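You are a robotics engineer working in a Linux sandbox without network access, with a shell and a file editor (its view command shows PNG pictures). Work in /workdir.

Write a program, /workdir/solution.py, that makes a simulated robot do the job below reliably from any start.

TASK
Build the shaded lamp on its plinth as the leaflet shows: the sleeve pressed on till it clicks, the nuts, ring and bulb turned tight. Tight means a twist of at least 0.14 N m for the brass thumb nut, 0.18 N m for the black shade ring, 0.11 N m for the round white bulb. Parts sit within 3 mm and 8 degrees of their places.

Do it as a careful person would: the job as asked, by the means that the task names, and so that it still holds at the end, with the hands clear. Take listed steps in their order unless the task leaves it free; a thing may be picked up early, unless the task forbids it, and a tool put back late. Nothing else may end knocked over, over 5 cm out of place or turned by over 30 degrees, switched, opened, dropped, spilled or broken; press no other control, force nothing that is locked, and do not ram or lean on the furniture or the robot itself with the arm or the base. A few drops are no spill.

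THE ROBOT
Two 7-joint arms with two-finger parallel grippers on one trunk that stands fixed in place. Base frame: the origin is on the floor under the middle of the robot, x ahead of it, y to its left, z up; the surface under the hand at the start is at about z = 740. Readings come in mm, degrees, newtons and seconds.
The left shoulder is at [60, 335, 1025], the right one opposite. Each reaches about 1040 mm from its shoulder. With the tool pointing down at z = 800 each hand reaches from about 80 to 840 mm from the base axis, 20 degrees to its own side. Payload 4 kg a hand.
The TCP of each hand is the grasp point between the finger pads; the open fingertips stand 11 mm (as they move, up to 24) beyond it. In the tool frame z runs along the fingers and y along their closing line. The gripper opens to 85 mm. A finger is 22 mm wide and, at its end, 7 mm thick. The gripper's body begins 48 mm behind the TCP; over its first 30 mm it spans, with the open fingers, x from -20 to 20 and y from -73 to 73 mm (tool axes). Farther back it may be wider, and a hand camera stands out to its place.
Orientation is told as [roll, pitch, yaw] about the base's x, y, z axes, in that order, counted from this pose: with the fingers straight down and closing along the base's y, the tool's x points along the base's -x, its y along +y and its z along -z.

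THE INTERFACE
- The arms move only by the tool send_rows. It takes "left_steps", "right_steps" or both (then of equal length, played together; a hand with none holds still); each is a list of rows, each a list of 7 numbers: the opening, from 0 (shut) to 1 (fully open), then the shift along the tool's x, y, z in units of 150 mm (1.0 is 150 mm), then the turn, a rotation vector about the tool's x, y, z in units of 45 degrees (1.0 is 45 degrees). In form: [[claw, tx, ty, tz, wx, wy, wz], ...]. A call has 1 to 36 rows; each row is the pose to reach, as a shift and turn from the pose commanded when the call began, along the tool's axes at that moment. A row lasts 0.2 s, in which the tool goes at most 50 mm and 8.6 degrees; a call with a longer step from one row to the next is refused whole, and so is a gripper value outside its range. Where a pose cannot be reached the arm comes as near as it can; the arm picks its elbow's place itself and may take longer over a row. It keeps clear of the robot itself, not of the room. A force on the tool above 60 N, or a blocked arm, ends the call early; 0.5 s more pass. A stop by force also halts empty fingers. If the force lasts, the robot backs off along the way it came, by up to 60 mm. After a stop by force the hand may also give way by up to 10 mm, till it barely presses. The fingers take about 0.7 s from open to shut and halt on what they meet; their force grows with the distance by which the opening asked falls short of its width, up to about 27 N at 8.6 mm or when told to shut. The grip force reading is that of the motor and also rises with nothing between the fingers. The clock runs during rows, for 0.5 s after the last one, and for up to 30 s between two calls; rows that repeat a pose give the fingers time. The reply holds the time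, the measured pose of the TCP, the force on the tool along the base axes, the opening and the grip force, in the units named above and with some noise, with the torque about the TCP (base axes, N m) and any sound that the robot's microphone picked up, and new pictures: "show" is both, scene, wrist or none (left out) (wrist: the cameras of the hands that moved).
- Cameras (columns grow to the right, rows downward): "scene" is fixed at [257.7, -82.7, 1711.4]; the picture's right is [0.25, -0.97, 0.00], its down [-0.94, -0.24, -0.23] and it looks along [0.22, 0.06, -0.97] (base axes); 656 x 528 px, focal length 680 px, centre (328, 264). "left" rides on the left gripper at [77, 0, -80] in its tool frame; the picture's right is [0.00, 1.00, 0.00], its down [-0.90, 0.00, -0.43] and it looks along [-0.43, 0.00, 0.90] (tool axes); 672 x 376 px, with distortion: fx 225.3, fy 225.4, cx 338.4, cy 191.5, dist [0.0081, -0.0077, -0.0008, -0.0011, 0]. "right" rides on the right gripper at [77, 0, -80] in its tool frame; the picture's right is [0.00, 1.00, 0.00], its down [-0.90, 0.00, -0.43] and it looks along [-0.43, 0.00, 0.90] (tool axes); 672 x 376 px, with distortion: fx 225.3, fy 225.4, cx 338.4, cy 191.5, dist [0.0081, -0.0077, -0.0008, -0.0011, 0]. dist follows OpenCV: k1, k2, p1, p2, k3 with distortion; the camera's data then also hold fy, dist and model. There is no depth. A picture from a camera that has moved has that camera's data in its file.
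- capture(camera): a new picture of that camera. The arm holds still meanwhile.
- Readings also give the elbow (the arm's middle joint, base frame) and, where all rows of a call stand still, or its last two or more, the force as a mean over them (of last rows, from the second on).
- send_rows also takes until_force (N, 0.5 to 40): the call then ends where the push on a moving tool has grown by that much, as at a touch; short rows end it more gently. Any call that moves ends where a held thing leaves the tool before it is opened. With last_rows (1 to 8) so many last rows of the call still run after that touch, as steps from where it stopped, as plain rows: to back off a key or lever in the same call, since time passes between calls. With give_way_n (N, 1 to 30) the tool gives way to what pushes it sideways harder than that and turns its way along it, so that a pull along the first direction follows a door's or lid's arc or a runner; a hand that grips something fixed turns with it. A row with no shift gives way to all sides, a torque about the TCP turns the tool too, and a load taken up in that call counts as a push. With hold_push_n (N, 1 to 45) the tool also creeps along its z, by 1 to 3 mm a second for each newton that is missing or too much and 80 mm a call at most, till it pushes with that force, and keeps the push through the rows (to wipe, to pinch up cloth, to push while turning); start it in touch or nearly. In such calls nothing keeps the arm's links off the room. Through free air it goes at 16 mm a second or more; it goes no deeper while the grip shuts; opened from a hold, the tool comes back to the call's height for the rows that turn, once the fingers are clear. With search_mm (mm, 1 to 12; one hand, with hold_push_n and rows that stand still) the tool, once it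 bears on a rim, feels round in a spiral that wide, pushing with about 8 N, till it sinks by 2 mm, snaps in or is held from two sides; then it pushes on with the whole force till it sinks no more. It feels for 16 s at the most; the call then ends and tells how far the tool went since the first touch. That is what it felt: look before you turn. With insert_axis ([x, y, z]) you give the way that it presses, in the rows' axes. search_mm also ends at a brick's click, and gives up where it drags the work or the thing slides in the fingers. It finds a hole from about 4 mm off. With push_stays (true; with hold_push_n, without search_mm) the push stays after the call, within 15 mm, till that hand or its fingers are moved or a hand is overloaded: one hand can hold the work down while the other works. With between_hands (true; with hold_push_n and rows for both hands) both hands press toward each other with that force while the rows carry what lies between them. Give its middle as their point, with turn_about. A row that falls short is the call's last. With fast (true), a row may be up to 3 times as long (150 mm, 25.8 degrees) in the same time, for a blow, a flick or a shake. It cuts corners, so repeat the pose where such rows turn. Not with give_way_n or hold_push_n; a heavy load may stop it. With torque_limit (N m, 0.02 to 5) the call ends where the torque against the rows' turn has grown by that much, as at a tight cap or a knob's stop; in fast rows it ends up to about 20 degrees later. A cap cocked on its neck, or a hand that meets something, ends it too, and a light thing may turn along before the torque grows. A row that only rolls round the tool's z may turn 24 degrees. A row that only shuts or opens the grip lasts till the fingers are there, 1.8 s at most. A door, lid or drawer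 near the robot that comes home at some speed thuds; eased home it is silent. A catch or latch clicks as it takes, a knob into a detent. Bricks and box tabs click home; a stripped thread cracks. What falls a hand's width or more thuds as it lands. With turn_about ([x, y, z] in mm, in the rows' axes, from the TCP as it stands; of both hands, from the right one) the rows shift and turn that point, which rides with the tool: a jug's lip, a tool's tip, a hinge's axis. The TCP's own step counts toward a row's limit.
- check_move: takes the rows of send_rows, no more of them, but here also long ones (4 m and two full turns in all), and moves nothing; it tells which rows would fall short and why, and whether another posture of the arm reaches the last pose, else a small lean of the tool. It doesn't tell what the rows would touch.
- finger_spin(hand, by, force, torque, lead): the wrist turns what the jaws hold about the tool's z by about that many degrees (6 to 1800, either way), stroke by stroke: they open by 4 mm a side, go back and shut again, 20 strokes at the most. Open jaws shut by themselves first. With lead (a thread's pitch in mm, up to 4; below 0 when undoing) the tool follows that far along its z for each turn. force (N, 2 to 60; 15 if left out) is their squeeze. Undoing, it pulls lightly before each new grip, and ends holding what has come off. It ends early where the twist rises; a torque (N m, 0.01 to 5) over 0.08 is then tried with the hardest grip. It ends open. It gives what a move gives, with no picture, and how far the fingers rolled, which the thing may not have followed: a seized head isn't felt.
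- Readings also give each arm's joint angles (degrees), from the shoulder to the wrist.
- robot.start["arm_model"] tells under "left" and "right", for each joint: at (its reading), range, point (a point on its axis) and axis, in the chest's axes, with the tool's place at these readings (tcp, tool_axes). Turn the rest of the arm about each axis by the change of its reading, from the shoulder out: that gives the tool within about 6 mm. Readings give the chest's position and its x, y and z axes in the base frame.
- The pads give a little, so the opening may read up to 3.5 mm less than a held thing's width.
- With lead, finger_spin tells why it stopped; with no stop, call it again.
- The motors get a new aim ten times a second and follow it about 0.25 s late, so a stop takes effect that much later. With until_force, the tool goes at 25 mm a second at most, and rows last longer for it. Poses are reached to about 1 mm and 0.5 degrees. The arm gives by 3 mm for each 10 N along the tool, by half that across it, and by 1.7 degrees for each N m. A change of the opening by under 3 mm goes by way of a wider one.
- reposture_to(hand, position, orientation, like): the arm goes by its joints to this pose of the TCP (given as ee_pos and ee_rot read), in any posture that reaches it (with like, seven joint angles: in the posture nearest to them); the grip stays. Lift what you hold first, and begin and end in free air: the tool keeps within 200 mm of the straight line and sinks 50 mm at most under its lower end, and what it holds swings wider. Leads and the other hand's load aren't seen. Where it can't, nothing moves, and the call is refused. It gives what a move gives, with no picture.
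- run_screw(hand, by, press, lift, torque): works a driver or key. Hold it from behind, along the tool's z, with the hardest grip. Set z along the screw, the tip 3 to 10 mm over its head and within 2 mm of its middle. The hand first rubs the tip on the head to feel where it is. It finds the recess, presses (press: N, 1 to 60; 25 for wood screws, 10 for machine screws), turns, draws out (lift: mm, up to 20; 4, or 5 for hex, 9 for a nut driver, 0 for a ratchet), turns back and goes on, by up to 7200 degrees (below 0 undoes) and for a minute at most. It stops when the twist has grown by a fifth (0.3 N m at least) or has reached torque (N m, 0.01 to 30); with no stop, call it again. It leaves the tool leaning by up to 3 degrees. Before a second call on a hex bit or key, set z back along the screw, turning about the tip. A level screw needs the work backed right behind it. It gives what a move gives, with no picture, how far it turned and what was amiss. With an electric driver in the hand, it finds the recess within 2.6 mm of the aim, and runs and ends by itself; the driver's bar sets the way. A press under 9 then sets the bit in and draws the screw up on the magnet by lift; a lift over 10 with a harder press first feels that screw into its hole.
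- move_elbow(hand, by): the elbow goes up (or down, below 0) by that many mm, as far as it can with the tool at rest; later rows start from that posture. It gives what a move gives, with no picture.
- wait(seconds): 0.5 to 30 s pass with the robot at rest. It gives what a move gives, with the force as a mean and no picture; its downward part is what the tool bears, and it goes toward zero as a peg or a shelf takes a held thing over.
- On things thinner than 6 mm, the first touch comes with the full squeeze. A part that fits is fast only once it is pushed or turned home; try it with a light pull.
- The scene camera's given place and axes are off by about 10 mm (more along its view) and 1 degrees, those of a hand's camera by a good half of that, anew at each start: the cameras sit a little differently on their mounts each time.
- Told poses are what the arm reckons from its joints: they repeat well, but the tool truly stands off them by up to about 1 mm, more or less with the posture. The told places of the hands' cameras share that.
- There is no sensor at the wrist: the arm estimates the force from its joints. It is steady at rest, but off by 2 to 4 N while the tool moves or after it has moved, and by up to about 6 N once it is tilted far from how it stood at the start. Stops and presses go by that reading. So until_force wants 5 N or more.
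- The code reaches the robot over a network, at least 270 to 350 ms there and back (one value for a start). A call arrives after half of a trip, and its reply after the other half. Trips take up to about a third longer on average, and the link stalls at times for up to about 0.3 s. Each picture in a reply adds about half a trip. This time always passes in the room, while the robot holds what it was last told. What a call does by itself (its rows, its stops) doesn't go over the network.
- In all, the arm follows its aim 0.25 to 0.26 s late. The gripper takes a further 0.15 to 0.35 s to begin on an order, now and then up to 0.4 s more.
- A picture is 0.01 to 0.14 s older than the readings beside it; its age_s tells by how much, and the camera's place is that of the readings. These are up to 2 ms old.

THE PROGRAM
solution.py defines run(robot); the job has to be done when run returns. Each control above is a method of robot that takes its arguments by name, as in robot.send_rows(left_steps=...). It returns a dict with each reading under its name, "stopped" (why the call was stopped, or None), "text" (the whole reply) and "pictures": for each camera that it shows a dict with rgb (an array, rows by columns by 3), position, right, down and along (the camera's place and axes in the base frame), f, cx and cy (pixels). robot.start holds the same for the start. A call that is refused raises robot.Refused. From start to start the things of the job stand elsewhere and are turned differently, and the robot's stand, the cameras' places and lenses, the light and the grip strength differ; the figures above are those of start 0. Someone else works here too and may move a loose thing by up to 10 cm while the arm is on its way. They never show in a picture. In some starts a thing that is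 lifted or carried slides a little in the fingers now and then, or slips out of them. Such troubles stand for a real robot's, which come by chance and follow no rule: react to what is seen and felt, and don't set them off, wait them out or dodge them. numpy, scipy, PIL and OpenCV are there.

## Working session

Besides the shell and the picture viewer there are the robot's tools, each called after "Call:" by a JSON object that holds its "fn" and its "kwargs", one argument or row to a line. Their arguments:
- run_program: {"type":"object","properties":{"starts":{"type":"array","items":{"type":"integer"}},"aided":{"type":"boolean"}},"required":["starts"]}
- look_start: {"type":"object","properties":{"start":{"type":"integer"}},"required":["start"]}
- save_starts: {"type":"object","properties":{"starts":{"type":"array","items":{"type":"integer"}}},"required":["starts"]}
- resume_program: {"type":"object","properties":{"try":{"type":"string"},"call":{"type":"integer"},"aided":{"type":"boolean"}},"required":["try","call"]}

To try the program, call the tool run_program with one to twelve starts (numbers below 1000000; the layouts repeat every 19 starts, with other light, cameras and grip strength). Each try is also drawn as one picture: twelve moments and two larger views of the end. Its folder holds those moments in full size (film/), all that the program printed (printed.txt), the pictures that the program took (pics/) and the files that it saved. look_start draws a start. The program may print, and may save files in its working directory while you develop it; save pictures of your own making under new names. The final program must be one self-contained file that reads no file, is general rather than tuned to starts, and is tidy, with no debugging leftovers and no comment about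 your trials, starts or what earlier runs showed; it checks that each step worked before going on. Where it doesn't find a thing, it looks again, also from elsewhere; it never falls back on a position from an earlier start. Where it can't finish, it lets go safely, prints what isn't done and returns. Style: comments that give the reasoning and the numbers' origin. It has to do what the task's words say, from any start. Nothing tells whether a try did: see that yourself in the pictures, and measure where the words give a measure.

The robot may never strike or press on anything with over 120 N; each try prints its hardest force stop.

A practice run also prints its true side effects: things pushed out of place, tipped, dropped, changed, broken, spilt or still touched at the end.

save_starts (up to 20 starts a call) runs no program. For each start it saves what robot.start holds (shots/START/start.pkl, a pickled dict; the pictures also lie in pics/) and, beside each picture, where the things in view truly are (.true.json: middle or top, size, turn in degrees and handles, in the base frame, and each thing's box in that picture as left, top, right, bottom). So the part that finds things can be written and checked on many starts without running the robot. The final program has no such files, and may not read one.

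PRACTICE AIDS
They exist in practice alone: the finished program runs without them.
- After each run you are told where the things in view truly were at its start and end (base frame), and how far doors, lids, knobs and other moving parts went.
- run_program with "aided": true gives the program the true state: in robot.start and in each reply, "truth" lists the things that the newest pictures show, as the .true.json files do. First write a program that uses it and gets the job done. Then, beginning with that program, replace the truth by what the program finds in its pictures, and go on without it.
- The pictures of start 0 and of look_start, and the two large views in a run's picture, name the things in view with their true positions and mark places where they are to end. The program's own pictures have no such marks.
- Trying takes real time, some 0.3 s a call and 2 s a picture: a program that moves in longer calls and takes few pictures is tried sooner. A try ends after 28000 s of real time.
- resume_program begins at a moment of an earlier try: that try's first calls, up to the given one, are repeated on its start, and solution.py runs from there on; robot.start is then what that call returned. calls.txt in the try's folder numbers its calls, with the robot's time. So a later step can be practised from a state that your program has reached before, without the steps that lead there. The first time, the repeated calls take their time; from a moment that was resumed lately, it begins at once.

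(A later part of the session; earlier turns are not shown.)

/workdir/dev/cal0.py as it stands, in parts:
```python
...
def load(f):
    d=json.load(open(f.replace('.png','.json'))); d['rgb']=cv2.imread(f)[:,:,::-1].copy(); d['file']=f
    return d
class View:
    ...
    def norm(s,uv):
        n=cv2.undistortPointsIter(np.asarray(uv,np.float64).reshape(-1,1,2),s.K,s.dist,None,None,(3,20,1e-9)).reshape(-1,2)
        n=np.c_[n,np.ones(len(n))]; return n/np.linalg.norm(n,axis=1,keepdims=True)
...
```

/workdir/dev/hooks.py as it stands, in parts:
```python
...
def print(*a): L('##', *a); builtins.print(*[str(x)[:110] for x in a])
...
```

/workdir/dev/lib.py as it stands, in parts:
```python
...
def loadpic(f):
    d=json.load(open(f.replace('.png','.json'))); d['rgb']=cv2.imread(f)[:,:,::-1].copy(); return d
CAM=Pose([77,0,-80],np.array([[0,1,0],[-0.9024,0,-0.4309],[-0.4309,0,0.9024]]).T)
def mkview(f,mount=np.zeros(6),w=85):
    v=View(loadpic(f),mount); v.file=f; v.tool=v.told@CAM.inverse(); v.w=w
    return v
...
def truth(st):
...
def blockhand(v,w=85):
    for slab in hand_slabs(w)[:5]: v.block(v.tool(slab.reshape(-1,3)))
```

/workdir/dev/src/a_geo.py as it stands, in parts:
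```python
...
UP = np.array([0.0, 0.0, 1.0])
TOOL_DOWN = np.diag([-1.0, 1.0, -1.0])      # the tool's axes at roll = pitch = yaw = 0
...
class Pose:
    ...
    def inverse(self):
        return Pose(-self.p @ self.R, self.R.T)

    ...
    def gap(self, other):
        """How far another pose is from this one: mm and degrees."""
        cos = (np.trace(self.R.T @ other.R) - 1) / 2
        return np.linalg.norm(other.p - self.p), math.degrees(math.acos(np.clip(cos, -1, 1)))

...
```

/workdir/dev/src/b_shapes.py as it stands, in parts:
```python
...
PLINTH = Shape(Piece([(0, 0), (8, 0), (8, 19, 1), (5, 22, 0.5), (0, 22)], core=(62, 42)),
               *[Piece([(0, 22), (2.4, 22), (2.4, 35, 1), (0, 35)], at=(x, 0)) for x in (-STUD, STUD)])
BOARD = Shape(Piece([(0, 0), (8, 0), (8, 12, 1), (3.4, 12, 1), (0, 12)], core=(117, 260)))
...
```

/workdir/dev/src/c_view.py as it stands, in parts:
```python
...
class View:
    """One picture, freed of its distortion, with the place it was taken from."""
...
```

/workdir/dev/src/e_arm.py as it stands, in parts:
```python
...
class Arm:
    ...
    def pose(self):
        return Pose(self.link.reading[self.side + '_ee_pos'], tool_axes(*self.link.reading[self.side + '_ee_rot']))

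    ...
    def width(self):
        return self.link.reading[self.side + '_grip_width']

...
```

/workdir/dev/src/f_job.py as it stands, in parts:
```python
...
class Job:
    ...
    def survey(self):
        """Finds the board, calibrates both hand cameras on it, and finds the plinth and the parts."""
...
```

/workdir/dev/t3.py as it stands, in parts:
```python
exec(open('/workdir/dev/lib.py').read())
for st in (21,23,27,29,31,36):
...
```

```bash
cd /workdir && awk 'NR%4==1' w/mem.log | head -20; for s in 117 118 119 120 121 122 123 124; do echo == $s; grep -E 'locate|survey b|!|Trace' runs/016_start$s/log.txt | cut -c10-200 | sed 's/(127, 214)//'; done
```

```text
21:22:06 Mem: 3984 270 3803 13 69 3713 2 0.00 0.08 0.09 1/128 3470
21:22:26 Mem: 3984 257 3819 13 64 3727 2 0.00 0.07 0.09 2/128 3508
21:22:46 Mem: 3984 254 3824 13 60 3730 2 0.00 0.06 0.08 2/128 3544
21:23:06 Mem: 3984 699 3193 13 311 3285 18 0.13 0.09 0.09 2/147 3616
21:23:26 Mem: 3984 763 3121 13 319 3221 22 0.18 0.10 0.10 3/152 3666
21:23:46 Mem: 3984 1089 2780 13 333 2894 34 0.27 0.13 0.10 4/168 3726
21:24:06 Mem: 3984 1274 2583 13 347 2710 34 1.42 0.38 0.19 9/166 3762
21:24:27 Mem: 3984 714 3133 13 357 3270 22 2.27 0.65 0.28 2/152 3809
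21:24:47 Mem: 3984 914 2916 13 373 3069 18 2.38 0.77 0.33 4/148 3872
21:25:07 Mem: 3984 375 3449 13 380 3609 4 2.49 0.91 0.38 2/130 3926
== 117
   locate shade  [525.1, -135.6, 763.2] tilt 0 | err [0.1, -0.6, 0.2] true tilt 0 share 0.77 2.3s
   locate holder  [581.3, 285.3, 759.4] tilt 0 | err [0.3, 0.3, 0.4] true tilt 0 share 0.58 2.1s
   locate bulb  [382.7, 103.1, 791.3] tilt 0 | err [0.7, 0.1, 0.3] true tilt 0 share 0.56 1.2s
   locate shade ring  [378.5, 18.9, 758.1] tilt 0 | err [0.5, -0.1, 0.1] true tilt 0 share 0.66 2.0s
   locate sleeve  [333.1, 196.7, 765.6] tilt 21 | err [1.1, -0.3, -0.4] true tilt 20 share 0.29 2.3s
   locate insert  [401.8, 164.3, 761.4] tilt 0 | err [0.8, 0.3, 0.4] true tilt 0 share 0.70 2.2s
   locate thumb nut  [410.5, 283.3, 757.7] tilt 0 | err [0.5, 0.3, -0.3] true tilt 0 share 0.78 2.1s
   locate thumb nut  [528.0, 159.3, 757.5] tilt 0 | err [1.0, 0.3, -0.5] true tilt 0 share 0.70 1.2s
  < survey board [475.5, 59.7, 740.0] foot [1.613e+02 5.000e-02] mounts [[-0.2, -3.3, -1.5, 0.3, -0.1, -0.0], [4.2, -4.0, -3.7, 0.0, -0.1, 0.1]] plinth [525.8, 60.2, 751.9] rss 215MB cpus 2 h
== 118
   locate shade  [411.4, -116.4, 763.1] tilt 0 | err [0.4, -0.4, 0.1] true tilt 0 share 0.72 3.8s
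   locate holder  [438.3, 321.4, 758.8] tilt 0 | err [0.3, -0.6, -0.2] true tilt 0 share 0.66 2.6s
   locate bulb  [237.5, -47.2, 779.6] tilt 0 | err [0.5, -0.2, 0.6] true tilt 0 share 0.57 1.1s
   locate shade ring  [263.4, 45.5, 759.0] tilt 0 | err [0.4, -0.5, 1.0] true tilt 0 share 0.67 1.1s
   locate sleeve  [310.4, 298.4, 772.0] tilt 0 | err [0.4, -0.6, -0.0] true tilt 0 share 0.61 1.3s
   locate insert  [329.2, 36.5, 761.8] tilt 0 | err [0.2, -0.5, 0.8] true tilt 0 share 0.66 0.9s
   locate thumb nut  [297.2, 230.4, 758.0] tilt 0 | err [0.2, -0.6, 0.0] true tilt 0 share 0.69 0.8s
   locate thumb nut  [297.8, 228.5, 769.6] tilt 160 | err [0.8, -2.5, 11.6] true tilt 0 share 0.19 0.7s
  < survey board [375.2, 59.5, 740.0] foot [ 1.5383e+02 -5.0000e-02] mounts [[2.1, 1.8, 8.6, 0.0, 0.5, 0.3], [6.1, -0.1, 1.1, 0.0, -0.2, -0.5]] plinth [425.2, 59.6, 752.6] rss 216MB cpus 2 ho
== 119
   locate shade  [525.0, -235.6, 762.9] tilt 0 | err [0.0, -0.6, -0.1] true tilt 0 share 0.77 3.8s
   locate holder  [550.4, 145.7, 758.4] tilt 0 | err [0.4, 0.7, -0.6] true tilt 0 share 0.57 4.0s
   locate bulb  [333.6, -152.2, 779.5] tilt 0 | err [-0.4, -0.2, 0.5] true tilt 0 share 0.60 1.7s
   locate shade ring  [480.7, 73.5, 758.3] tilt 0 | err [0.7, 0.5, 0.3] true tilt 0 share 0.51 1.1s
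   locate sleeve  [404.5, 210.9, 771.8] tilt 0 | err [0.5, 0.9, -0.2] true tilt 0 share 0.58 1.3s
   locate insert  [330.5, -10.8, 748.8] tilt 0 | err [-0.5, 0.2, -0.2] true tilt 0 share 0.54 0.8s
   locate thumb nut  [437.0, -48.0, 757.5] tilt 0 | err [-0.0, 0.0, -0.5] true tilt 0 share 0.60 0.7s
   locate thumb nut  [613.4, 70.9, 750.8] tilt 95 | err [3.4, -0.1, 0.8] true tilt 90 share 0.27 0.5s
  < survey board [474.9, -40.1, 740.0] foot [1.6652e+02 6.0000e-02] mounts [[-5.3, -2.6, 3.5, -0.2, 0.2, 0.1], [-3.6, 4.0, -0.4, 0.0, 0.3, -0.3]] plinth [525.2, -40.0, 752.0] rss 216MB cpus 2
== 120
   locate shade  [474.3, -135.3, 762.4] tilt 0 | err [-0.7, -0.3, -0.6] true tilt 0 share 0.71 1.9s
   locate holder  [469.1, 206.1, 764.5] tilt 9 | err [-0.9, 0.1, 5.5] true tilt 0 share 0.17 1.3s
   locate bulb  [282.1, -141.7, 781.1] tilt 0 | err [-0.9, 0.3, 2.1] true tilt 0 share 0.56 0.8s
   locate shade ring  [354.9, 92.9, 758.3] tilt 0 | err [-0.1, -0.1, 0.3] true tilt 0 share 0.55 1.0s
   locate sleeve  [458.3, 288.3, 771.2] tilt 0 | err [0.3, 0.3, -0.8] true tilt 0 share 0.57 1.1s
   locate insert  [275.9, 52.1, 749.4] tilt 0 | err [-1.1, 0.1, 0.4] true tilt 0 share 0.41 0.9s
   locate thumb nut  [335.0, 29.9, 757.8] tilt 0 | err [-1.0, -0.1, -0.2] true tilt 0 share 0.58 0.8s
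   locate thumb nut  [379.4, 22.9, 757.5] tilt 0 | err [-0.6, -0.1, -0.5] true tilt 0 share 0.55 0.8s
  < survey board [424.3, 59.8, 740.0] foot [1.3899e+02 8.0000e-02] mounts [[-3.4, 2.4, -5.5, -0.1, 0.2, -0.4], [-1.0, -2.4, -9.0, 0.4, -0.3, 0.2]] plinth [474.3, 59.8, 752.2] rss 216MB cpus 2
== 121
   locate shade  [545.4, -156.6, 763.1] tilt 0 | err [-0.6, -0.6, 0.1] true tilt 0 share 0.80 3.2s
   locate holder  [511.8, 170.9, 758.9] tilt 0 | err [-1.2, -0.1, -0.1] true tilt 0 share 0.67 4.4s
   locate bulb  [402.2, 29.6, 792.2] tilt 0 | err [-0.8, -0.4, 1.2] true tilt 0 share 0.60 2.3s
   locate shade ring  [360.0, -120.3, 759.5] tilt 0 | err [-1.0, -0.3, 1.5] true tilt 0 share 0.63 2.6s
   locate sleeve  [385.0, 210.7, 772.8] tilt 0 | err [-1.0, -0.3, 0.8] true tilt 0 share 0.64 2.8s
   locate insert  [333.0, 147.7, 750.5] tilt 0 | err [-1.0, -0.3, 1.5] true tilt 0 share 0.55 2.5s
   locate thumb nut  [364.9, 278.8, 758.7] tilt 0 | err [-1.1, -0.2, 0.7] true tilt 0 share 0.65 1.2s
   locate thumb nut  [485.7, -268.1, 758.4] tilt 67 | err [-121.3, -385.1, 8.4] true tilt 68 share 0.20 0.6s
  < survey board [473.8, 59.3, 740.0] foot [1.5778e+02 7.0000e-02] mounts [[0.7, 3.7, -9.9, -0.3, 0.8, -0.1], [5.2, -4.4, 3.8, -0.2, -0.2, -0.6]] plinth [524.1, 59.7, 752.2] rss 220MB cpus 2 
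== 122
   locate shade  [542.5, -196.2, 762.8] tilt 0 | err [-0.5, -0.2, -0.2] true tilt 0 share 0.71 1.9s
   locate holder  [553.5, 116.0, 758.7] tilt 0 | err [-0.5, 1.0, -0.3] true tilt 0 share 0.56 4.0s
   locate bulb  [417.7, -52.9, 791.3] tilt 0 | err [-0.3, 0.1, 0.3] true tilt 0 share 0.53 2.0s
   locate shade ring  [342.1, -288.2, 755.0] tilt 18 | err [0.1, -0.2, 1.0] true tilt 17 share 0.26 2.6s
   locate sleeve  [377.3, 39.7, 771.0] tilt 0 | err [-0.7, 0.7, -1.0] true tilt 0 share 0.58 2.6s
   locate insert  [419.4, -247.8, 768.0] tilt 104 | err [79.4, -476.8, 14.0] true tilt 31 share 0.53 1.9s
   locate thumb nut  [387.4, 116.9, 756.9] tilt 0 | err [-0.6, 0.9, -1.1] true tilt 0 share 0.70 2.3s
   locate thumb nut  [333.1, 173.3, 746.3] tilt 6 | err [0.1, 0.3, 0.3] true tilt 0 share 0.66 1.3s
  < survey board [474.5, -39.9, 740.0] foot [1.3947e+02 1.0000e-02] mounts [[5.8, -3.8, 9.9, 0.0, -0.3, -0.2], [5.0, 3.4, -3.2, 0.0, 0.9, -0.8]] plinth [524.8, -39.6, 752.2] rss 216MB cpus 2 
== 123
   locate shade  [575.4, -185.9, 762.6] tilt 0 | err [0.4, -0.9, -0.4] true tilt 0 share 0.88 1.8s
   locate holder  [615.9, 167.9, 759.0] tilt 0 | err [-0.1, -0.1, -0.0] true tilt 0 share 0.63 2.5s
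   locate bulb  [457.2, -205.4, 792.0] tilt 0 | err [0.2, -0.4, 1.0] true tilt 0 share 0.64 1.8s
   locate shade ring  [459.2, -128.3, 758.6] tilt 0 | err [0.2, -0.3, 0.6] true tilt 0 share 0.60 2.4s
   locate sleeve  [384.9, 267.6, 766.0] tilt 23 | err [-0.1, -0.4, -0.0] true tilt 21 share 0.22 2.2s
   locate insert  [407.0, 55.9, 761.6] tilt 0 | err [-0.0, -0.1, 0.6] true tilt 0 share 0.61 1.6s
   locate thumb nut  [477.0, 211.9, 758.0] tilt 0 | err [-0.0, -0.1, 0.0] true tilt 0 share 0.71 2.2s
   locate thumb nut  [491.0, 274.8, 757.7] tilt 9 | err [0.0, -0.2, -0.3] true tilt 9 share 0.20 1.7s
  < survey board [525.0, 9.5, 740.0] foot [1.6516e+02 1.0000e-02] mounts [[1.5, 3.2, 6.9, -0.3, -0.1, -0.4], [0.0, -3.9, -6.1, -0.5, -0.4, 0.4]] plinth [575.3, 9.6, 752.1] rss 215MB cpus 2 ho
== 124
   locate shade  [750.2, -78.2, 762.7] tilt 0 | err [0.2, -0.2, -0.3] true tilt 0 share 0.88 3.4s
   locate holder  [498.2, 208.6, 759.0] tilt 0 | err [-0.8, -0.4, 0.0] true tilt 0 share 0.61 3.6s
   locate bulb  [618.8, -217.4, 779.2] tilt 0 | err [-0.2, -0.4, 0.2] true tilt 0 share 0.66 1.6s
   locate shade ring  [570.6, -67.3, 758.6] tilt 0 | err [-0.4, -0.3, 0.6] true tilt 0 share 0.65 1.5s
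   locate sleeve  [487.7, 25.2, 772.3] tilt 0 | err [-0.3, 0.2, 0.3] true tilt 0 share 0.58 1.3s
   locate insert  [391.1, 88.9, 761.5] tilt 0 | err [-0.9, -0.1, 0.5] true tilt 0 share 0.65 0.9s
   locate thumb nut  [489.3, 124.5, 758.4] tilt 5 | err [0.3, 0.5, 0.4] true tilt 0 share 0.32 0.8s
   locate thumb nut  [578.0, -164.5, 749.6] tilt 59 | err [-0.0, -0.5, -0.4] true tilt 58 share 0.18 0.7s
  < survey board [576.3, 24.4, 740.0] foot [ 1.6752e+02 -1.0000e-02] mounts [[-4.0, 1.9, -5.1, -0.1, 0.3, -0.2], [-1.2, 1.2, -13.9, -0.4, -0.3, 0.1]] plinth [611.8, 59.9, 752.4] rss 216MB cpu
```

Call:
{"fn": "run_program", "kwargs": {
  "starts": [115,126,127,128,129,130,131,132],
  "aided": true
}}

```text
start 115: the program ran to its end; ended at 52 s after 34 calls; force stops 0; side effects: none; picture: runs/017_start115/film.png
truly, at the start (base frame, mm): porcelain lamp holder middle [450.0, 145.0, 759.0], turned -90.0 degrees; contact insert middle [450.0, -142.0, 761.0], turned 151.0 degrees; enamel lamp shade middle [425.0, -235.0, 763.0], turned -90.0 degrees; brass thumb nut middle [256.0, 24.0, 758.0], turned 5.0 degrees; brass thumb nut middle [224.0, 88.0, 746.0], turned -16.0 degrees; black holder sleeve middle [329.0, 15.0, 772.0], turned 80.0 degrees; black shade ring middle [304.0, -120.0, 758.0], turned 71.0 degrees; round white bulb middle [255.0, -271.0, 791.0], turned 162.0 degrees; shaded lamp leaflet middle [653.0, -53.0, 873.0], turned -91.0 degrees; lamp plinth middle [425.0, -40.0, 769.0], turned -90.0 degrees; orange pin keeper middle [385.0, -363.0, 758.0], turned -90.0 degrees; shaded lamp work board middle [375.0, -40.0, 757.0], turned -90.0 degrees; flat mains blade middle [395.0, -421.0, 766.0], turned -90.0 degrees; flat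 mains blade middle [395.0, -459.0, 766.0], turned -90.0 degrees; green circuit board middle [315.0, -425.0, 766.0], turned -90.0 degrees; night light leaflet middle [604.0, -555.0, 873.0], turned -90.0 degrees
truly, at the end (base frame, mm): porcelain lamp holder middle [450.0, 145.0, 759.0], turned -90.0 degrees; contact insert middle [450.0, -142.0, 761.0], turned 151.0 degrees; enamel lamp shade middle [425.0, -235.0, 763.0], turned -90.0 degrees; brass thumb nut middle [256.0, 24.0, 758.0], turned 5.0 degrees; brass thumb nut middle [224.0, 88.0, 746.0], turned -16.0 degrees; black holder sleeve middle [329.0, 15.0, 772.0], turned 80.0 degrees; black shade ring middle [304.0, -120.0, 758.0], turned 71.0 degrees; round white bulb middle [255.0, -271.0, 791.0], turned 162.0 degrees; shaded lamp work board middle [375.0, -40.0, 757.0], turned -90.0 degrees; lamp plinth middle [425.0, -40.0, 769.0], turned -90.0 degrees; orange pin keeper middle [385.0, -363.0, 758.0], turned -90.0 degrees; shaded lamp leaflet middle [653.0, -53.0, 873.0], turned -91.0 degrees; green circuit board middle [315.0, -425.0, 766.0], turned -90.0 degrees; flat mains blade middle [395.0, -421.0, 766.0], turned -90.0 degrees; flat mains blade middle [395.0, -459.0, 766.0], turned -90.0 degrees
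The lamp is built.

start 126: the program ran to its end; ended at 51 s after 34 calls; force stops 0; side effects: none; picture: runs/017_start126/film.png
truly, at the start (base frame, mm): porcelain lamp holder middle [432.0, 262.0, 759.0], turned -95.0 degrees; contact insert middle [279.0, 79.0, 761.0], turned -58.0 degrees; enamel lamp shade middle [425.0, -108.0, 763.0], turned -15.0 degrees; brass thumb nut middle [292.0, 307.0, 758.0], turned -117.0 degrees; brass thumb nut middle [230.0, -13.0, 746.0], turned -172.0 degrees; black holder sleeve middle [233.0, 260.0, 766.0], turned -90.0 degrees; black shade ring middle [310.0, -55.0, 758.0], turned -90.0 degrees; round white bulb middle [235.0, -155.0, 779.0], turned 89.0 degrees; shaded lamp leaflet middle [646.0, 39.0, 873.0], turned -95.0 degrees; lamp plinth middle [425.0, 60.0, 769.0], turned -90.0 degrees; orange pin keeper middle [385.0, -263.0, 758.0], turned -90.0 degrees; shaded lamp work board middle [375.0, 60.0, 757.0], turned -90.0 degrees; flat mains blade middle [395.0, -321.0, 766.0], turned -90.0 degrees; flat mains blade middle [395.0, -359.0, 766.0], turned -90.0 degrees; green circuit board middle [315.0, -325.0, 766.0], turned -90.0 degrees
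truly, at the end (base frame, mm): porcelain lamp holder middle [432.0, 262.0, 759.0], turned -95.0 degrees; contact insert middle [279.0, 79.0, 761.0], turned -58.0 degrees; enamel lamp shade middle [425.0, -108.0, 763.0], turned -15.0 degrees; brass thumb nut middle [292.0, 307.0, 758.0], turned -117.0 degrees; brass thumb nut middle [230.0, -13.0, 746.0], turned -172.0 degrees; black holder sleeve middle [233.0, 260.0, 766.0], turned -90.0 degrees; black shade ring middle [310.0, -55.0, 758.0], turned -90.0 degrees; round white bulb middle [235.0, -155.0, 779.0], turned 89.0 degrees; shaded lamp work board middle [375.0, 60.0, 757.0], turned -90.0 degrees; lamp plinth middle [425.0, 60.0, 769.0], turned -90.0 degrees; orange pin keeper middle [385.0, -263.0, 758.0], turned -90.0 degrees; shaded lamp leaflet middle [646.0, 39.0, 873.0], turned -95.0 degrees; green circuit board middle [315.0, -325.0, 766.0], turned -90.0 degrees; flat mains blade middle [395.0, -321.0, 766.0], turned -90.0 degrees; flat mains blade middle [395.0, -359.0, 766.0], turned -90.0 degrees
The lamp is built.

start 127: the program ran to its end; ended at 70 s after 34 calls; force stops 0; side effects: none; picture: runs/017_start127/film.png
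truly, at the start (base frame, mm): porcelain lamp holder middle [586.0, 281.0, 759.0], turned 92.0 degrees; contact insert middle [382.0, 125.0, 761.0], turned -13.0 degrees; enamel lamp shade middle [544.0, -146.0, 763.0], turned 14.0 degrees; brass thumb nut middle [463.0, -37.0, 758.0], turned -7.0 degrees; brass thumb nut middle [341.0, 243.0, 750.0], turned -140.0 degrees; black holder sleeve middle [413.0, 199.0, 772.0], turned 176.0 degrees; black shade ring middle [349.0, -97.0, 758.0], turned 60.0 degrees; round white bulb middle [384.0, 25.0, 791.0], turned -130.0 degrees; orange pin keeper middle [485.0, -263.0, 758.0], turned -90.0 degrees; flat mains blade middle [495.0, -321.0, 766.0], turned -90.0 degrees; lamp plinth middle [525.0, 60.0, 769.0], turned -90.0 degrees; shaded lamp work board middle [475.0, 60.0, 757.0], turned -90.0 degrees; green circuit board middle [415.0, -325.0, 766.0], turned -90.0 degrees; flat mains blade middle [495.0, -359.0, 766.0], turned -90.0 degrees; shaded lamp leaflet middle [743.0, 47.0, 873.0], turned -87.0 degrees
truly, at the end (base frame, mm): porcelain lamp holder middle [586.0, 281.0, 759.0], turned 92.0 degrees; contact insert middle [382.0, 125.0, 761.0], turned -13.0 degrees; enamel lamp shade middle [544.0, -146.0, 763.0], turned 14.0 degrees; brass thumb nut middle [463.0, -37.0, 758.0], turned -7.0 degrees; brass thumb nut middle [341.0, 243.0, 750.0], turned -140.0 degrees; black holder sleeve middle [413.0, 199.0, 772.0], turned 176.0 degrees; black shade ring middle [349.0, -97.0, 758.0], turned 60.0 degrees; round white bulb middle [384.0, 25.0, 791.0], turned -130.0 degrees; shaded lamp work board middle [475.0, 60.0, 757.0], turned -90.0 degrees; lamp plinth middle [525.0, 60.0, 769.0], turned -90.0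 degrees; orange pin keeper middle [485.0, -263.0, 758.0], turned -90.0 degrees; shaded lamp leaflet middle [743.0, 47.0, 873.0], turned -87.0 degrees; green circuit board middle [415.0, -325.0, 766.0], turned -90.0 degrees; flat mains blade middle [495.0, -321.0, 766.0], turned -90.0 degrees; flat mains blade middle [495.0, -359.0, 766.0], turned -90.0 degrees
The lamp is built.

start 128: the program ran to its end; ended at 52 s after 34 calls; force stops 0; side effects: none; picture: runs/017_start128/film.png
truly, at the start (base frame, mm): porcelain lamp holder middle [626.0, 161.0, 759.0], turned 97.0 degrees; contact insert middle [552.0, 89.0, 761.0], turned -116.0 degrees; enamel lamp shade middle [575.0, -235.0, 763.0], turned -90.0 degrees; brass thumb nut middle [420.0, 163.0, 758.0], turned 52.0 degrees; brass thumb nut middle [534.0, 167.0, 758.0], turned 167.0 degrees; black holder sleeve middle [468.0, 104.0, 772.0], turned 77.0 degrees; black shade ring middle [441.0, -40.0, 758.0], turned 75.0 degrees; round white bulb middle [459.0, -133.0, 791.0], turned -97.0 degrees; shaded lamp work board middle [525.0, -40.0, 757.0], turned -90.0 degrees; lamp plinth middle [575.0, -40.0, 769.0], turned -90.0 degrees; orange pin keeper middle [535.0, -363.0, 758.0], turned -90.0 degrees; green circuit board middle [465.0, -425.0, 766.0], turned -90.0 degrees; flat mains blade middle [545.0, -421.0, 766.0], turned -90.0 degrees; flat mains blade middle [545.0, -459.0, 766.0], turned -90.0 degrees
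truly, at the end (base frame, mm): porcelain lamp holder middle [626.0, 161.0, 759.0], turned 97.0 degrees; contact insert middle [552.0, 89.0, 761.0], turned -116.0 degrees; enamel lamp shade middle [575.0, -235.0, 763.0], turned -90.0 degrees; brass thumb nut middle [420.0, 163.0, 758.0], turned 52.0 degrees; brass thumb nut middle [534.0, 167.0, 758.0], turned 167.0 degrees; black holder sleeve middle [468.0, 104.0, 772.0], turned 77.0 degrees; black shade ring middle [441.0, -40.0, 758.0], turned 75.0 degrees; round white bulb middle [459.0, -133.0, 791.0], turned -97.0 degrees; shaded lamp work board middle [525.0, -40.0, 757.0], turned -90.0 degrees; lamp plinth middle [575.0, -40.0, 769.0], turned -90.0 degrees; orange pin keeper middle [535.0, -363.0, 758.0], turned -90.0 degrees; shaded lamp leaflet middle [791.0, -38.0, 873.0], turned -86.0 degrees; green circuit board middle [465.0, -425.0, 766.0], turned -90.0 degrees; flat mains blade middle [545.0, -421.0, 766.0], turned -90.0 degrees; flat mains blade middle [545.0, -459.0, 766.0], turned -90.0 degrees
The lamp is built.

start 129: the program ran to its end; ended at 57 s after 34 calls; force stops 0; side effects: none; picture: runs/017_start129/film.png
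truly, at the start (base frame, mm): porcelain lamp holder middle [403.0, 134.0, 759.0], turned -42.0 degrees; contact insert middle [341.0, 225.0, 761.0], turned 71.0 degrees; enamel lamp shade middle [425.0, -235.0, 763.0], turned -90.0 degrees; brass thumb nut middle [276.0, 72.0, 758.0], turned 83.0 degrees; brass thumb nut middle [237.0, 19.0, 746.0], turned 130.0 degrees; black holder sleeve middle [285.0, -56.0, 772.0], turned 84.0 degrees; black shade ring middle [262.0, -163.0, 758.0], turned -64.0 degrees; round white bulb middle [275.0, -295.0, 791.0], turned -177.0 degrees; orange pin keeper middle [385.0, -363.0, 758.0], turned -90.0 degrees; flat mains blade middle [395.0, -421.0, 766.0], turned -90.0 degrees; flat mains blade middle [395.0, -459.0, 766.0], turned -90.0 degrees; shaded lamp leaflet middle [637.0, -91.0, 873.0], turned -93.0 degrees; green circuit board middle [315.0, -425.0, 766.0], turned -90.0 degrees; lamp plinth middle [425.0, -40.0, 769.0], turned -90.0 degrees; shaded lamp work board middle [375.0, -40.0, 757.0], turned -90.0 degrees; night light leaflet middle [604.0, -555.0, 873.0], turned -90.0 degrees
truly, at the end (base frame, mm): porcelain lamp holder middle [403.0, 134.0, 759.0], turned -42.0 degrees; contact insert middle [341.0, 225.0, 761.0], turned 71.0 degrees; enamel lamp shade middle [425.0, -235.0, 763.0], turned -90.0 degrees; brass thumb nut middle [276.0, 72.0, 758.0], turned 83.0 degrees; brass thumb nut middle [237.0, 19.0, 746.0], turned 130.0 degrees; black holder sleeve middle [285.0, -56.0, 772.0], turned 84.0 degrees; black shade ring middle [262.0, -163.0, 758.0], turned -64.0 degrees; round white bulb middle [275.0, -295.0, 791.0], turned -177.0 degrees; shaded lamp work board middle [375.0, -40.0, 757.0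], turned -90.0 degrees; lamp plinth middle [425.0, -40.0, 769.0], turned -90.0 degrees; orange pin keeper middle [385.0, -363.0, 758.0], turned -90.0 degrees; shaded lamp leaflet middle [637.0, -91.0, 873.0], turned -93.0 degrees; green circuit board middle [315.0, -425.0, 766.0], turned -90.0 degrees; flat mains blade middle [395.0, -421.0, 766.0], turned -90.0 degrees; flat mains blade middle [395.0, -459.0, 766.0], turned -90.0 degrees
The lamp is built.

start 130: the program ran to its end; ended at 51 s after 34 calls; force stops 0; side effects: none; picture: runs/017_start130/film.png
truly, at the start (base frame, mm): porcelain lamp holder middle [507.0, 197.0, 759.0], turned 103.0 degrees; contact insert middle [389.0, 251.0, 761.0], turned 153.0 degrees; enamel lamp shade middle [525.0, -185.0, 763.0], turned -90.0 degrees; brass thumb nut middle [341.0, 117.0, 748.0], turned 42.0 degrees; brass thumb nut middle [615.0, 274.0, 746.0], turned 77.0 degrees; black holder sleeve middle [372.0, 1.0, 772.0], turned -144.0 degrees; black shade ring middle [379.0, -124.0, 758.0], turned 52.0 degrees; round white bulb middle [407.0, -205.0, 791.0], turned -90.0 degrees; orange pin keeper middle [485.0, -313.0, 758.0], turned -90.0 degrees; flat mains blade middle [495.0, -371.0, 766.0], turned -90.0 degrees; green circuit board middle [415.0, -375.0, 766.0], turned -90.0 degrees; lamp plinth middle [525.0, 10.0, 769.0], turned -90.0 degrees; shaded lamp work board middle [475.0, 10.0, 757.0], turned -90.0 degrees; flat mains blade middle [495.0, -409.0, 766.0], turned -90.0 degrees; shaded lamp leaflet middle [722.0, 6.0, 873.0], turned -92.0 degrees; night light back shell middle [491.0, -505.0, 783.0], turned -90.0 degrees
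truly, at the end (base frame, mm): porcelain lamp holder middle [507.0, 197.0, 759.0], turned 103.0 degrees; contact insert middle [389.0, 251.0, 761.0], turned 153.0 degrees; enamel lamp shade middle [525.0, -185.0, 763.0], turned -90.0 degrees; brass thumb nut middle [341.0, 117.0, 748.0], turned 42.0 degrees; brass thumb nut middle [615.0, 274.0, 746.0], turned 77.0 degrees; black holder sleeve middle [372.0, 1.0, 772.0], turned -144.0 degrees; black shade ring middle [379.0, -124.0, 758.0], turned 52.0 degrees; round white bulb middle [407.0, -205.0, 791.0], turned -90.0 degrees; shaded lamp work board middle [475.0, 10.0, 757.0], turned -90.0 degrees; lamp plinth middle [525.0, 10.0, 769.0], turned -90.0 degrees; orange pin keeper middle [485.0, -313.0, 758.0], turned -90.0 degrees; shaded lamp leaflet middle [722.0, 6.0, 873.0], turned -92.0 degrees; green circuit board middle [415.0, -375.0, 766.0], turned -90.0 degrees; flat mains blade middle [495.0, -371.0, 766.0], turned -90.0 degrees; flat mains blade middle [495.0, -409.0, 766.0], turned -90.0 degrees
The lamp is built.

start 131: the program ran to its end; ended at 54 s after 34 calls; force stops 0; side effects: none; picture: runs/017_start131/film.png
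truly, at the start (base frame, mm): porcelain lamp holder middle [474.0, 138.0, 759.0], turned 86.0 degrees; contact insert middle [409.0, 218.0, 761.0], turned 149.0 degrees; enamel lamp shade middle [436.0, -217.0, 763.0], turned -81.0 degrees; brass thumb nut middle [241.0, 22.0, 750.0], turned 83.0 degrees; brass thumb nut middle [241.0, 200.0, 748.0], turned 37.0 degrees; black holder sleeve middle [231.0, 120.0, 765.0], turned 86.0 degrees; black shade ring middle [243.0, -140.0, 755.0], turned 68.0 degrees; round white bulb middle [235.0, -254.0, 779.0], turned -125.0 degrees; shaded lamp leaflet middle [644.0, -20.0, 873.0], turned -93.0 degrees; lamp plinth middle [425.0, -40.0, 769.0], turned -90.0 degrees; orange pin keeper middle [385.0, -363.0, 758.0], turned -90.0 degrees; flat mains blade middle [395.0, -421.0, 766.0], turned -90.0 degrees; shaded lamp work board middle [375.0, -40.0, 757.0], turned -90.0 degrees; flat mains blade middle [395.0, -459.0, 766.0], turned -90.0 degrees; green circuit board middle [315.0, -425.0, 766.0], turned -90.0 degrees; night light leaflet middle [604.0, -555.0, 873.0], turned -90.0 degrees
truly, at the end (base frame, mm): porcelain lamp holder middle [474.0, 138.0, 759.0], turned 86.0 degrees; contact insert middle [409.0, 218.0, 761.0], turned 149.0 degrees; enamel lamp shade middle [436.0, -217.0, 763.0], turned -81.0 degrees; brass thumb nut middle [241.0, 22.0, 750.0], turned 83.0 degrees; brass thumb nut middle [241.0, 200.0, 748.0], turned 37.0 degrees; black holder sleeve middle [231.0, 120.0, 765.0], turned 86.0 degrees; black shade ring middle [243.0, -140.0, 755.0], turned 68.0 degrees; round white bulb middle [235.0, -254.0, 779.0], turned -125.0 degrees; shaded lamp work board middle [375.0, -40.0, 757.0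], turned -90.0 degrees; lamp plinth middle [425.0, -40.0, 769.0], turned -90.0 degrees; orange pin keeper middle [385.0, -363.0, 758.0], turned -90.0 degrees; shaded lamp leaflet middle [644.0, -20.0, 873.0], turned -93.0 degrees; green circuit board middle [315.0, -425.0, 766.0], turned -90.0 degrees; flat mains blade middle [395.0, -421.0, 766.0], turned -90.0 degrees; flat mains blade middle [395.0, -459.0, 766.0], turned -90.0 degrees
Stopped: the plinth is not in its blocks. Not done: holder, thumb nut, thumb nut, insert, sleeve, shade, shade ring, bulb

start 132: the program ran to its end; ended at 54 s after 34 calls; force stops 0; side effects: none; picture: runs/017_start132/film.png
truly, at the start (base frame, mm): porcelain lamp holder middle [500.0, 95.0, 759.0], turned -90.0 degrees; contact insert middle [281.0, -147.0, 749.0], turned -61.0 degrees; enamel lamp shade middle [500.0, -281.0, 763.0], turned 83.0 degrees; brass thumb nut middle [307.0, 159.0, 758.0], turned -178.0 degrees; brass thumb nut middle [397.0, 23.0, 758.0], turned 162.0 degrees; black holder sleeve middle [313.0, -218.0, 772.0], turned 28.0 degrees; black shade ring middle [372.0, -98.0, 758.0], turned 135.0 degrees; round white bulb middle [314.0, -301.0, 791.0], turned 125.0 degrees; orange pin keeper middle [435.0, -413.0, 758.0], turned -90.0 degrees; flat mains blade middle [445.0, -471.0, 766.0], turned -90.0 degrees; lamp plinth middle [475.0, -90.0, 769.0], turned -90.0 degrees; flat mains blade middle [445.0, -509.0, 766.0], turned -90.0 degrees; green circuit board middle [365.0, -475.0, 766.0], turned -90.0 degrees; shaded lamp work board middle [425.0, -90.0, 757.0], turned -90.0 degrees; shaded lamp leaflet middle [705.0, -64.0, 873.0], turned -88.0 degrees; night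 light back shell middle [441.0, -605.0, 783.0], turned -90.0 degrees
truly, at the end (base frame, mm): porcelain lamp holder middle [500.0, 95.0, 759.0], turned -90.0 degrees; contact insert middle [281.0, -147.0, 749.0], turned -61.0 degrees; enamel lamp shade middle [500.0, -281.0, 763.0], turned 83.0 degrees; brass thumb nut middle [307.0, 159.0, 758.0], turned -178.0 degrees; brass thumb nut middle [397.0, 23.0, 758.0], turned 162.0 degrees; black holder sleeve middle [313.0, -218.0, 772.0], turned 28.0 degrees; black shade ring middle [372.0, -98.0, 758.0], turned 135.0 degrees; round white bulb middle [314.0, -301.0, 791.0], turned 125.0 degrees; shaded lamp work board middle [425.0, -90.0, 757.0], turned -90.0 degrees; lamp plinth middle [475.0, -90.0, 769.0], turned -90.0 degrees; orange pin keeper middle [435.0, -413.0, 758.0], turned -90.0 degrees; shaded lamp leaflet middle [705.0, -64.0, 873.0], turned -88.0 degrees; green circuit board middle [365.0, -475.0, 766.0], turned -90.0 degrees; flat mains blade middle [445.0, -471.0, 766.0], turned -90.0 degrees; flat mains blade middle [445.0, -509.0, 766.0], turned -90.0 degrees
The lamp is built.
```

```bash
cd /workdir
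for s in 115 126 127 128 129 130 131 132; do echo == $s; grep -E 'locate|survey b|!|Trace' runs/017_start$s/log.txt | cut -c10-200 | sed 's/(127, 214)//; s/share.*//; s/rss.*//' | awk '/survey|!/ || /err \[[^]]*([0-9][0-9]\.|[2-9]\.)/ || /NONE/ || /nut/'; done; ls runs/017_start115/pics/*.png | xargs -n1 basename | tr '\n' ' '; python - <<'E'
import json,glob
j=json.load(open(glob.glob('/workdir/shots/4/pics/*scene.true.json')[0])); print(type(j), (j if isinstance(j,list) else j['things'])[3])
E
```

```text
== 115
   locate thumb nut  [256.0, 24.1, 758.2] tilt 0 | err [-0.0, 0.1, 0.2] true tilt 0 
   locate thumb nut  [224.1, 88.0, 746.6] tilt 0 | err [0.1, -0.0, 0.6] true tilt 0 
  < survey board [374.7, -40.3, 740.0] foot [1.6659e+02 5.0000e-02] mounts [[-8.3, -1.8, -6.9, -0.2, 0.3, 0.1], [-4.3, -1.3, -4.6, -0.2, 0.1, 0.3]] plinth [424.6, -40.1, 752.5] 
== 126
   locate thumb nut  [292.5, 307.8, 758.6] tilt 0 | err [0.5, 0.8, 0.6] true tilt 0 
   locate thumb nut  [230.2, -12.5, 745.6] tilt 179 | err [0.2, 0.5, -0.4] true tilt 180 
  < survey board [375.3, 60.4, 740.0] foot [1.5918e+02 1.1000e-01] mounts [[3.2, 4.4, 0.9, 0.3, 0.4, 0.2], [2.6, -5.7, -8.5, -0.1, -0.1, -0.0]] plinth [425.3, 60.8, 752.5] 
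== 127
   locate thumb nut  [462.7, -37.6, 758.4] tilt 7 | err [-0.3, -0.6, 0.4] true tilt 0 
   locate thumb nut  [463.4, -36.3, 769.3] tilt 174 | err [0.4, 0.7, 11.3] true tilt 0 
  < survey board [475.3, 59.7, 740.0] foot [ 1.5623e+02 -2.0000e-02] mounts [[-7.3, -0.1, 9.1, 0.3, -0.1, 0.5], [2.8, -0.7, 8.4, -0.6, 0.1, -0.5]] plinth [525.2, 59.7, 752.6] 
== 128
   locate thumb nut  [534.6, 167.6, 758.2] tilt 0 | err [0.6, 0.6, 0.2] true tilt 0 
   locate thumb nut  [420.6, 163.5, 758.2] tilt 0 | err [0.6, 0.5, 0.2] true tilt 0 
  < survey board [525.4, -39.5, 740.0] foot [ 1.5461e+02 -4.0000e-02] mounts [[-0.9, 2.3, 7.6, -0.2, 0.4, -0.7], [2.5, 0.4, 24.5, -0.2, -0.2, 0.4]] plinth [575.6, -39.6, 752.2] 
== 129
   locate thumb nut  [275.3, 73.1, 758.3] tilt 0 | err [-0.7, 1.1, 0.3] true tilt 0 
   locate thumb nut  [235.5, 20.4, 745.1] tilt 6 | err [-1.5, 1.4, -0.9] true tilt 0 
  < survey board [374.4, -39.9, 740.0] foot [1.5469e+02 9.0000e-02] mounts [[-0.1, 5.2, 12.6, -0.2, -0.1, 0.6], [6.6, 0.3, -0.3, 0.0, -0.1, 0.2]] plinth [425.0, -39.7, 751.4] 
== 130
   locate thumb nut  [615.3, 274.3, 746.5] tilt 0 | err [0.3, 0.3, 0.5] true tilt 0 
   locate thumb nut  [342.0, 117.5, 749.1] tilt 43 | err [1.0, 0.5, 1.1] true tilt 40 
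  < survey board [475.0, 10.6, 740.0] foot [1.343e+02 5.000e-02] mounts [[-1.7, 0.5, 5.7, 0.2, 0.4, -0.0], [1.0, 2.2, -11.7, 0.1, 0.1, 0.2]] plinth [525.0, 10.6, 752.2] 
== 131
  ! survey the plinth is not in its blocks
== 132
   locate holder  [498.7, 95.5, 762.3] tilt 6 | err [-1.3, 0.5, 3.3] true tilt 0 
   locate thumb nut  [396.6, 23.8, 757.8] tilt 0 | err [-0.4, 0.8, -0.2] true tilt 0 
   locate thumb nut  [306.7, 159.7, 758.7] tilt 0 | err [-0.3, 0.7, 0.7] true tilt 0 
  < survey board [424.9, -89.3, 740.0] foot [ 1.6694e+02 -1.0000e-02] mounts [[-1.7, -0.8, -0.4, -0.4, -0.6, 0.2], [-0.6, 1.5, -0.6, -0.0, -0.0, -0.5]] plinth [474.9, -89.0, 752.7] 
000_left.png 000_right.png 000_scene.png 002_left.png 004_right.png 008_left.png 011_left.png 013_left.png 016_left.png 018_left.png 021_left.png 023_left.png 027_right.png 029_right.png 032_right.png 034_right.png 037_right.png 039_right.png 042_right.png <class 'dict'> {'name': 'brass thumb nut', 'centre': [297.0, 231.0, 758.0], 'size': [22.0, 22.0, 12.0], 'yaw': -101.0, 'tilt': 0, 'foot_top_z': [752.0, 764.0], 'box': [227, 324, 243, 341]}
```

```bash
cd /workdir && cat > dev/replay.py <<'E'
exec(open('/workdir/dev/lib.py').read())
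def rundir(st): return sorted(glob.glob(f'/workdir/runs/01[567]_start{st}'))[-1]
class Fake:
    Refused=KeyError
    def __init__(s,d):
        s.start={'pictures':{k:loadpic(f'{d}/pics/000_{k}.png') for k in('left','right')},'time':0}
        for k in('left','right'):
            t=View(s.start['pictures'][k]).told@CAM.inverse()
            s.start.update({k+'_ee_pos':t.p,k+'_ee_rot':Rotation.from_matrix(t.R@TOOL_DOWN).as_euler('xyz',degrees=True),k+'_grip_width':85})
def replay(st,d=None):
    d=d or rundir(st); job=Job(Fake(d))
    files={k:sorted(glob.glob(f'{d}/pics/*_{k}.png'))[1:] for k in('left','right')}
    job.allviews=[]
    def nxt(arm):
        v=mkview(files[arm.side].pop(0),arm.mount); blockhand(v); v.mat=arm.mat; v.side=arm.side; job.allviews.append(v); return v
    old=Arm.view
    for arm in job.arms:
        arm.unwind=lambda x=0:None
        arm.view=lambda picture=None,arm=arm: old(arm,picture) if picture else nxt(arm)
    used=set()
    def look_round(arm,askew=0):
        if arm in used: return []
        used.add(arm); return [nxt(arm) for _ in range(min(NV,len(files[arm.side])))]
    job.look_round=look_round
    return job
NV=7
KEY={'plinth':'lamp plinth','holder':'porcelain','thumb nut':'thumb nut','insert':'contact insert','sleeve':'sleeve','shade':'enamel','shade ring':'shade ring','bulb':'white bulb'}
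def vs(part,pose,T):
    if pose is None: return 99,'NONE'
    c=pose(part.shape.height/2*UP); t=min([t for t in T if KEY[part.name] in t['name']],key=lambda t:np.linalg.norm(c-t['centre']))
    e=c-t['centre']; dt=abs(pose.tilt-t['tilt'])
    return max(np.linalg.norm(e),dt/3),f"{part.name} err {e.round(1)} tilt {pose.tilt:.0f}/{t['tilt']}"
E
cat > dev/t5.py <<'E'
exec(open('/workdir/dev/replay.py').read())
for st in map(int,sys.argv[1:]):
    job=replay(st); T,B=truth(st); t=time.time()
    try: job.survey()
    except Trouble as e: print(st,e)
    b=job.bench.board
    out=[s for e,s in (vs(p,p.pose,T) for p in [job.plinth]+job.parts) if e>2.3]
    print(st,'board',(B.inverse()@b).p.round(1)[:2],'%.2f'%B.gap(b)[1],'plinth',(B.inverse()(job.plinth.pose.p)-[50,0,0]).round(1),out,'%.0fs'%(time.time()-t),flush=True)
    pickle.dump(dict(board=(b.p,b.R),foot=job.bench.foot,things=[(t.name,None if t.pose is None else (t.pose.p,t.pose.R)) for t in [job.plinth]+job.parts],mounts=[a.mount for a in job.arms],mats=[a.mat for a in job.arms]),open(f'/workdir/w/survey{st}.pkl','wb'))
E
cat > w/q.py <<'E'
exec(open('/workdir/dev/replay.py').read())
import builtins
_fit=fit
for st in (114,131):
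    T,B=truth(st)
    def fit(shape,pose,views,*a,**k):
        r=_fit(shape,pose,views,*a,**k)
        if shape in(BOARD,PLINTH): print(st,'B' if shape is BOARD else 'P',len(views),B.inverse()(pose.p).round(1),'->',B.inverse()(r[0].p).round(1),'%.2f'%(B.gap(r[0])[1]),'%.2f'%r[1])
        return r
    job=replay(st); job.find_missing=lambda v:None
    try: job.survey()
    except Trouble as e: print(e)
E
OMP_NUM_THREADS=1 python w/q.py
```

```text
114 B 16 [  3.  -2. -12.] -> [  2.5  -0.4 -12.9] 0.25 0.29
114 B 8 [  2.5  -0.4 -12.9] -> [  3.2   0.4 -13.9] 0.34 0.32
114 B 8 [  2.5  -0.4 -12.9] -> [  3.2  -0.7 -12.8] 0.16 0.38
114 B 16 [  2.5  -0.4 -12. ] -> [  3.3  -0.2 -12. ] 0.19 0.34
114 P 16 [53.3 -0.  -0. ] -> [54.1 -0.2  0.8] 90.01 0.31
131 B 16 [  5.  -2. -12.] -> [  4.6  -0.4 -11.9] 0.12 0.37
131 B 8 [  4.6  -0.4 -11.9] -> [  4.8  -0.5 -12.2] 0.10 0.42
131 B 8 [  4.6  -0.4 -11.9] -> [  5.    0.2 -10.6] 0.13 0.42
131 B 16 [  4.6  -0.4 -12. ] -> [  4.9  -0.1 -12. ] 0.11 0.41
131 P 16 [54.9 -0.  -0. ] -> [54.4  0.1  0.7] 90.31 0.24
the plinth is not in its blocks
```

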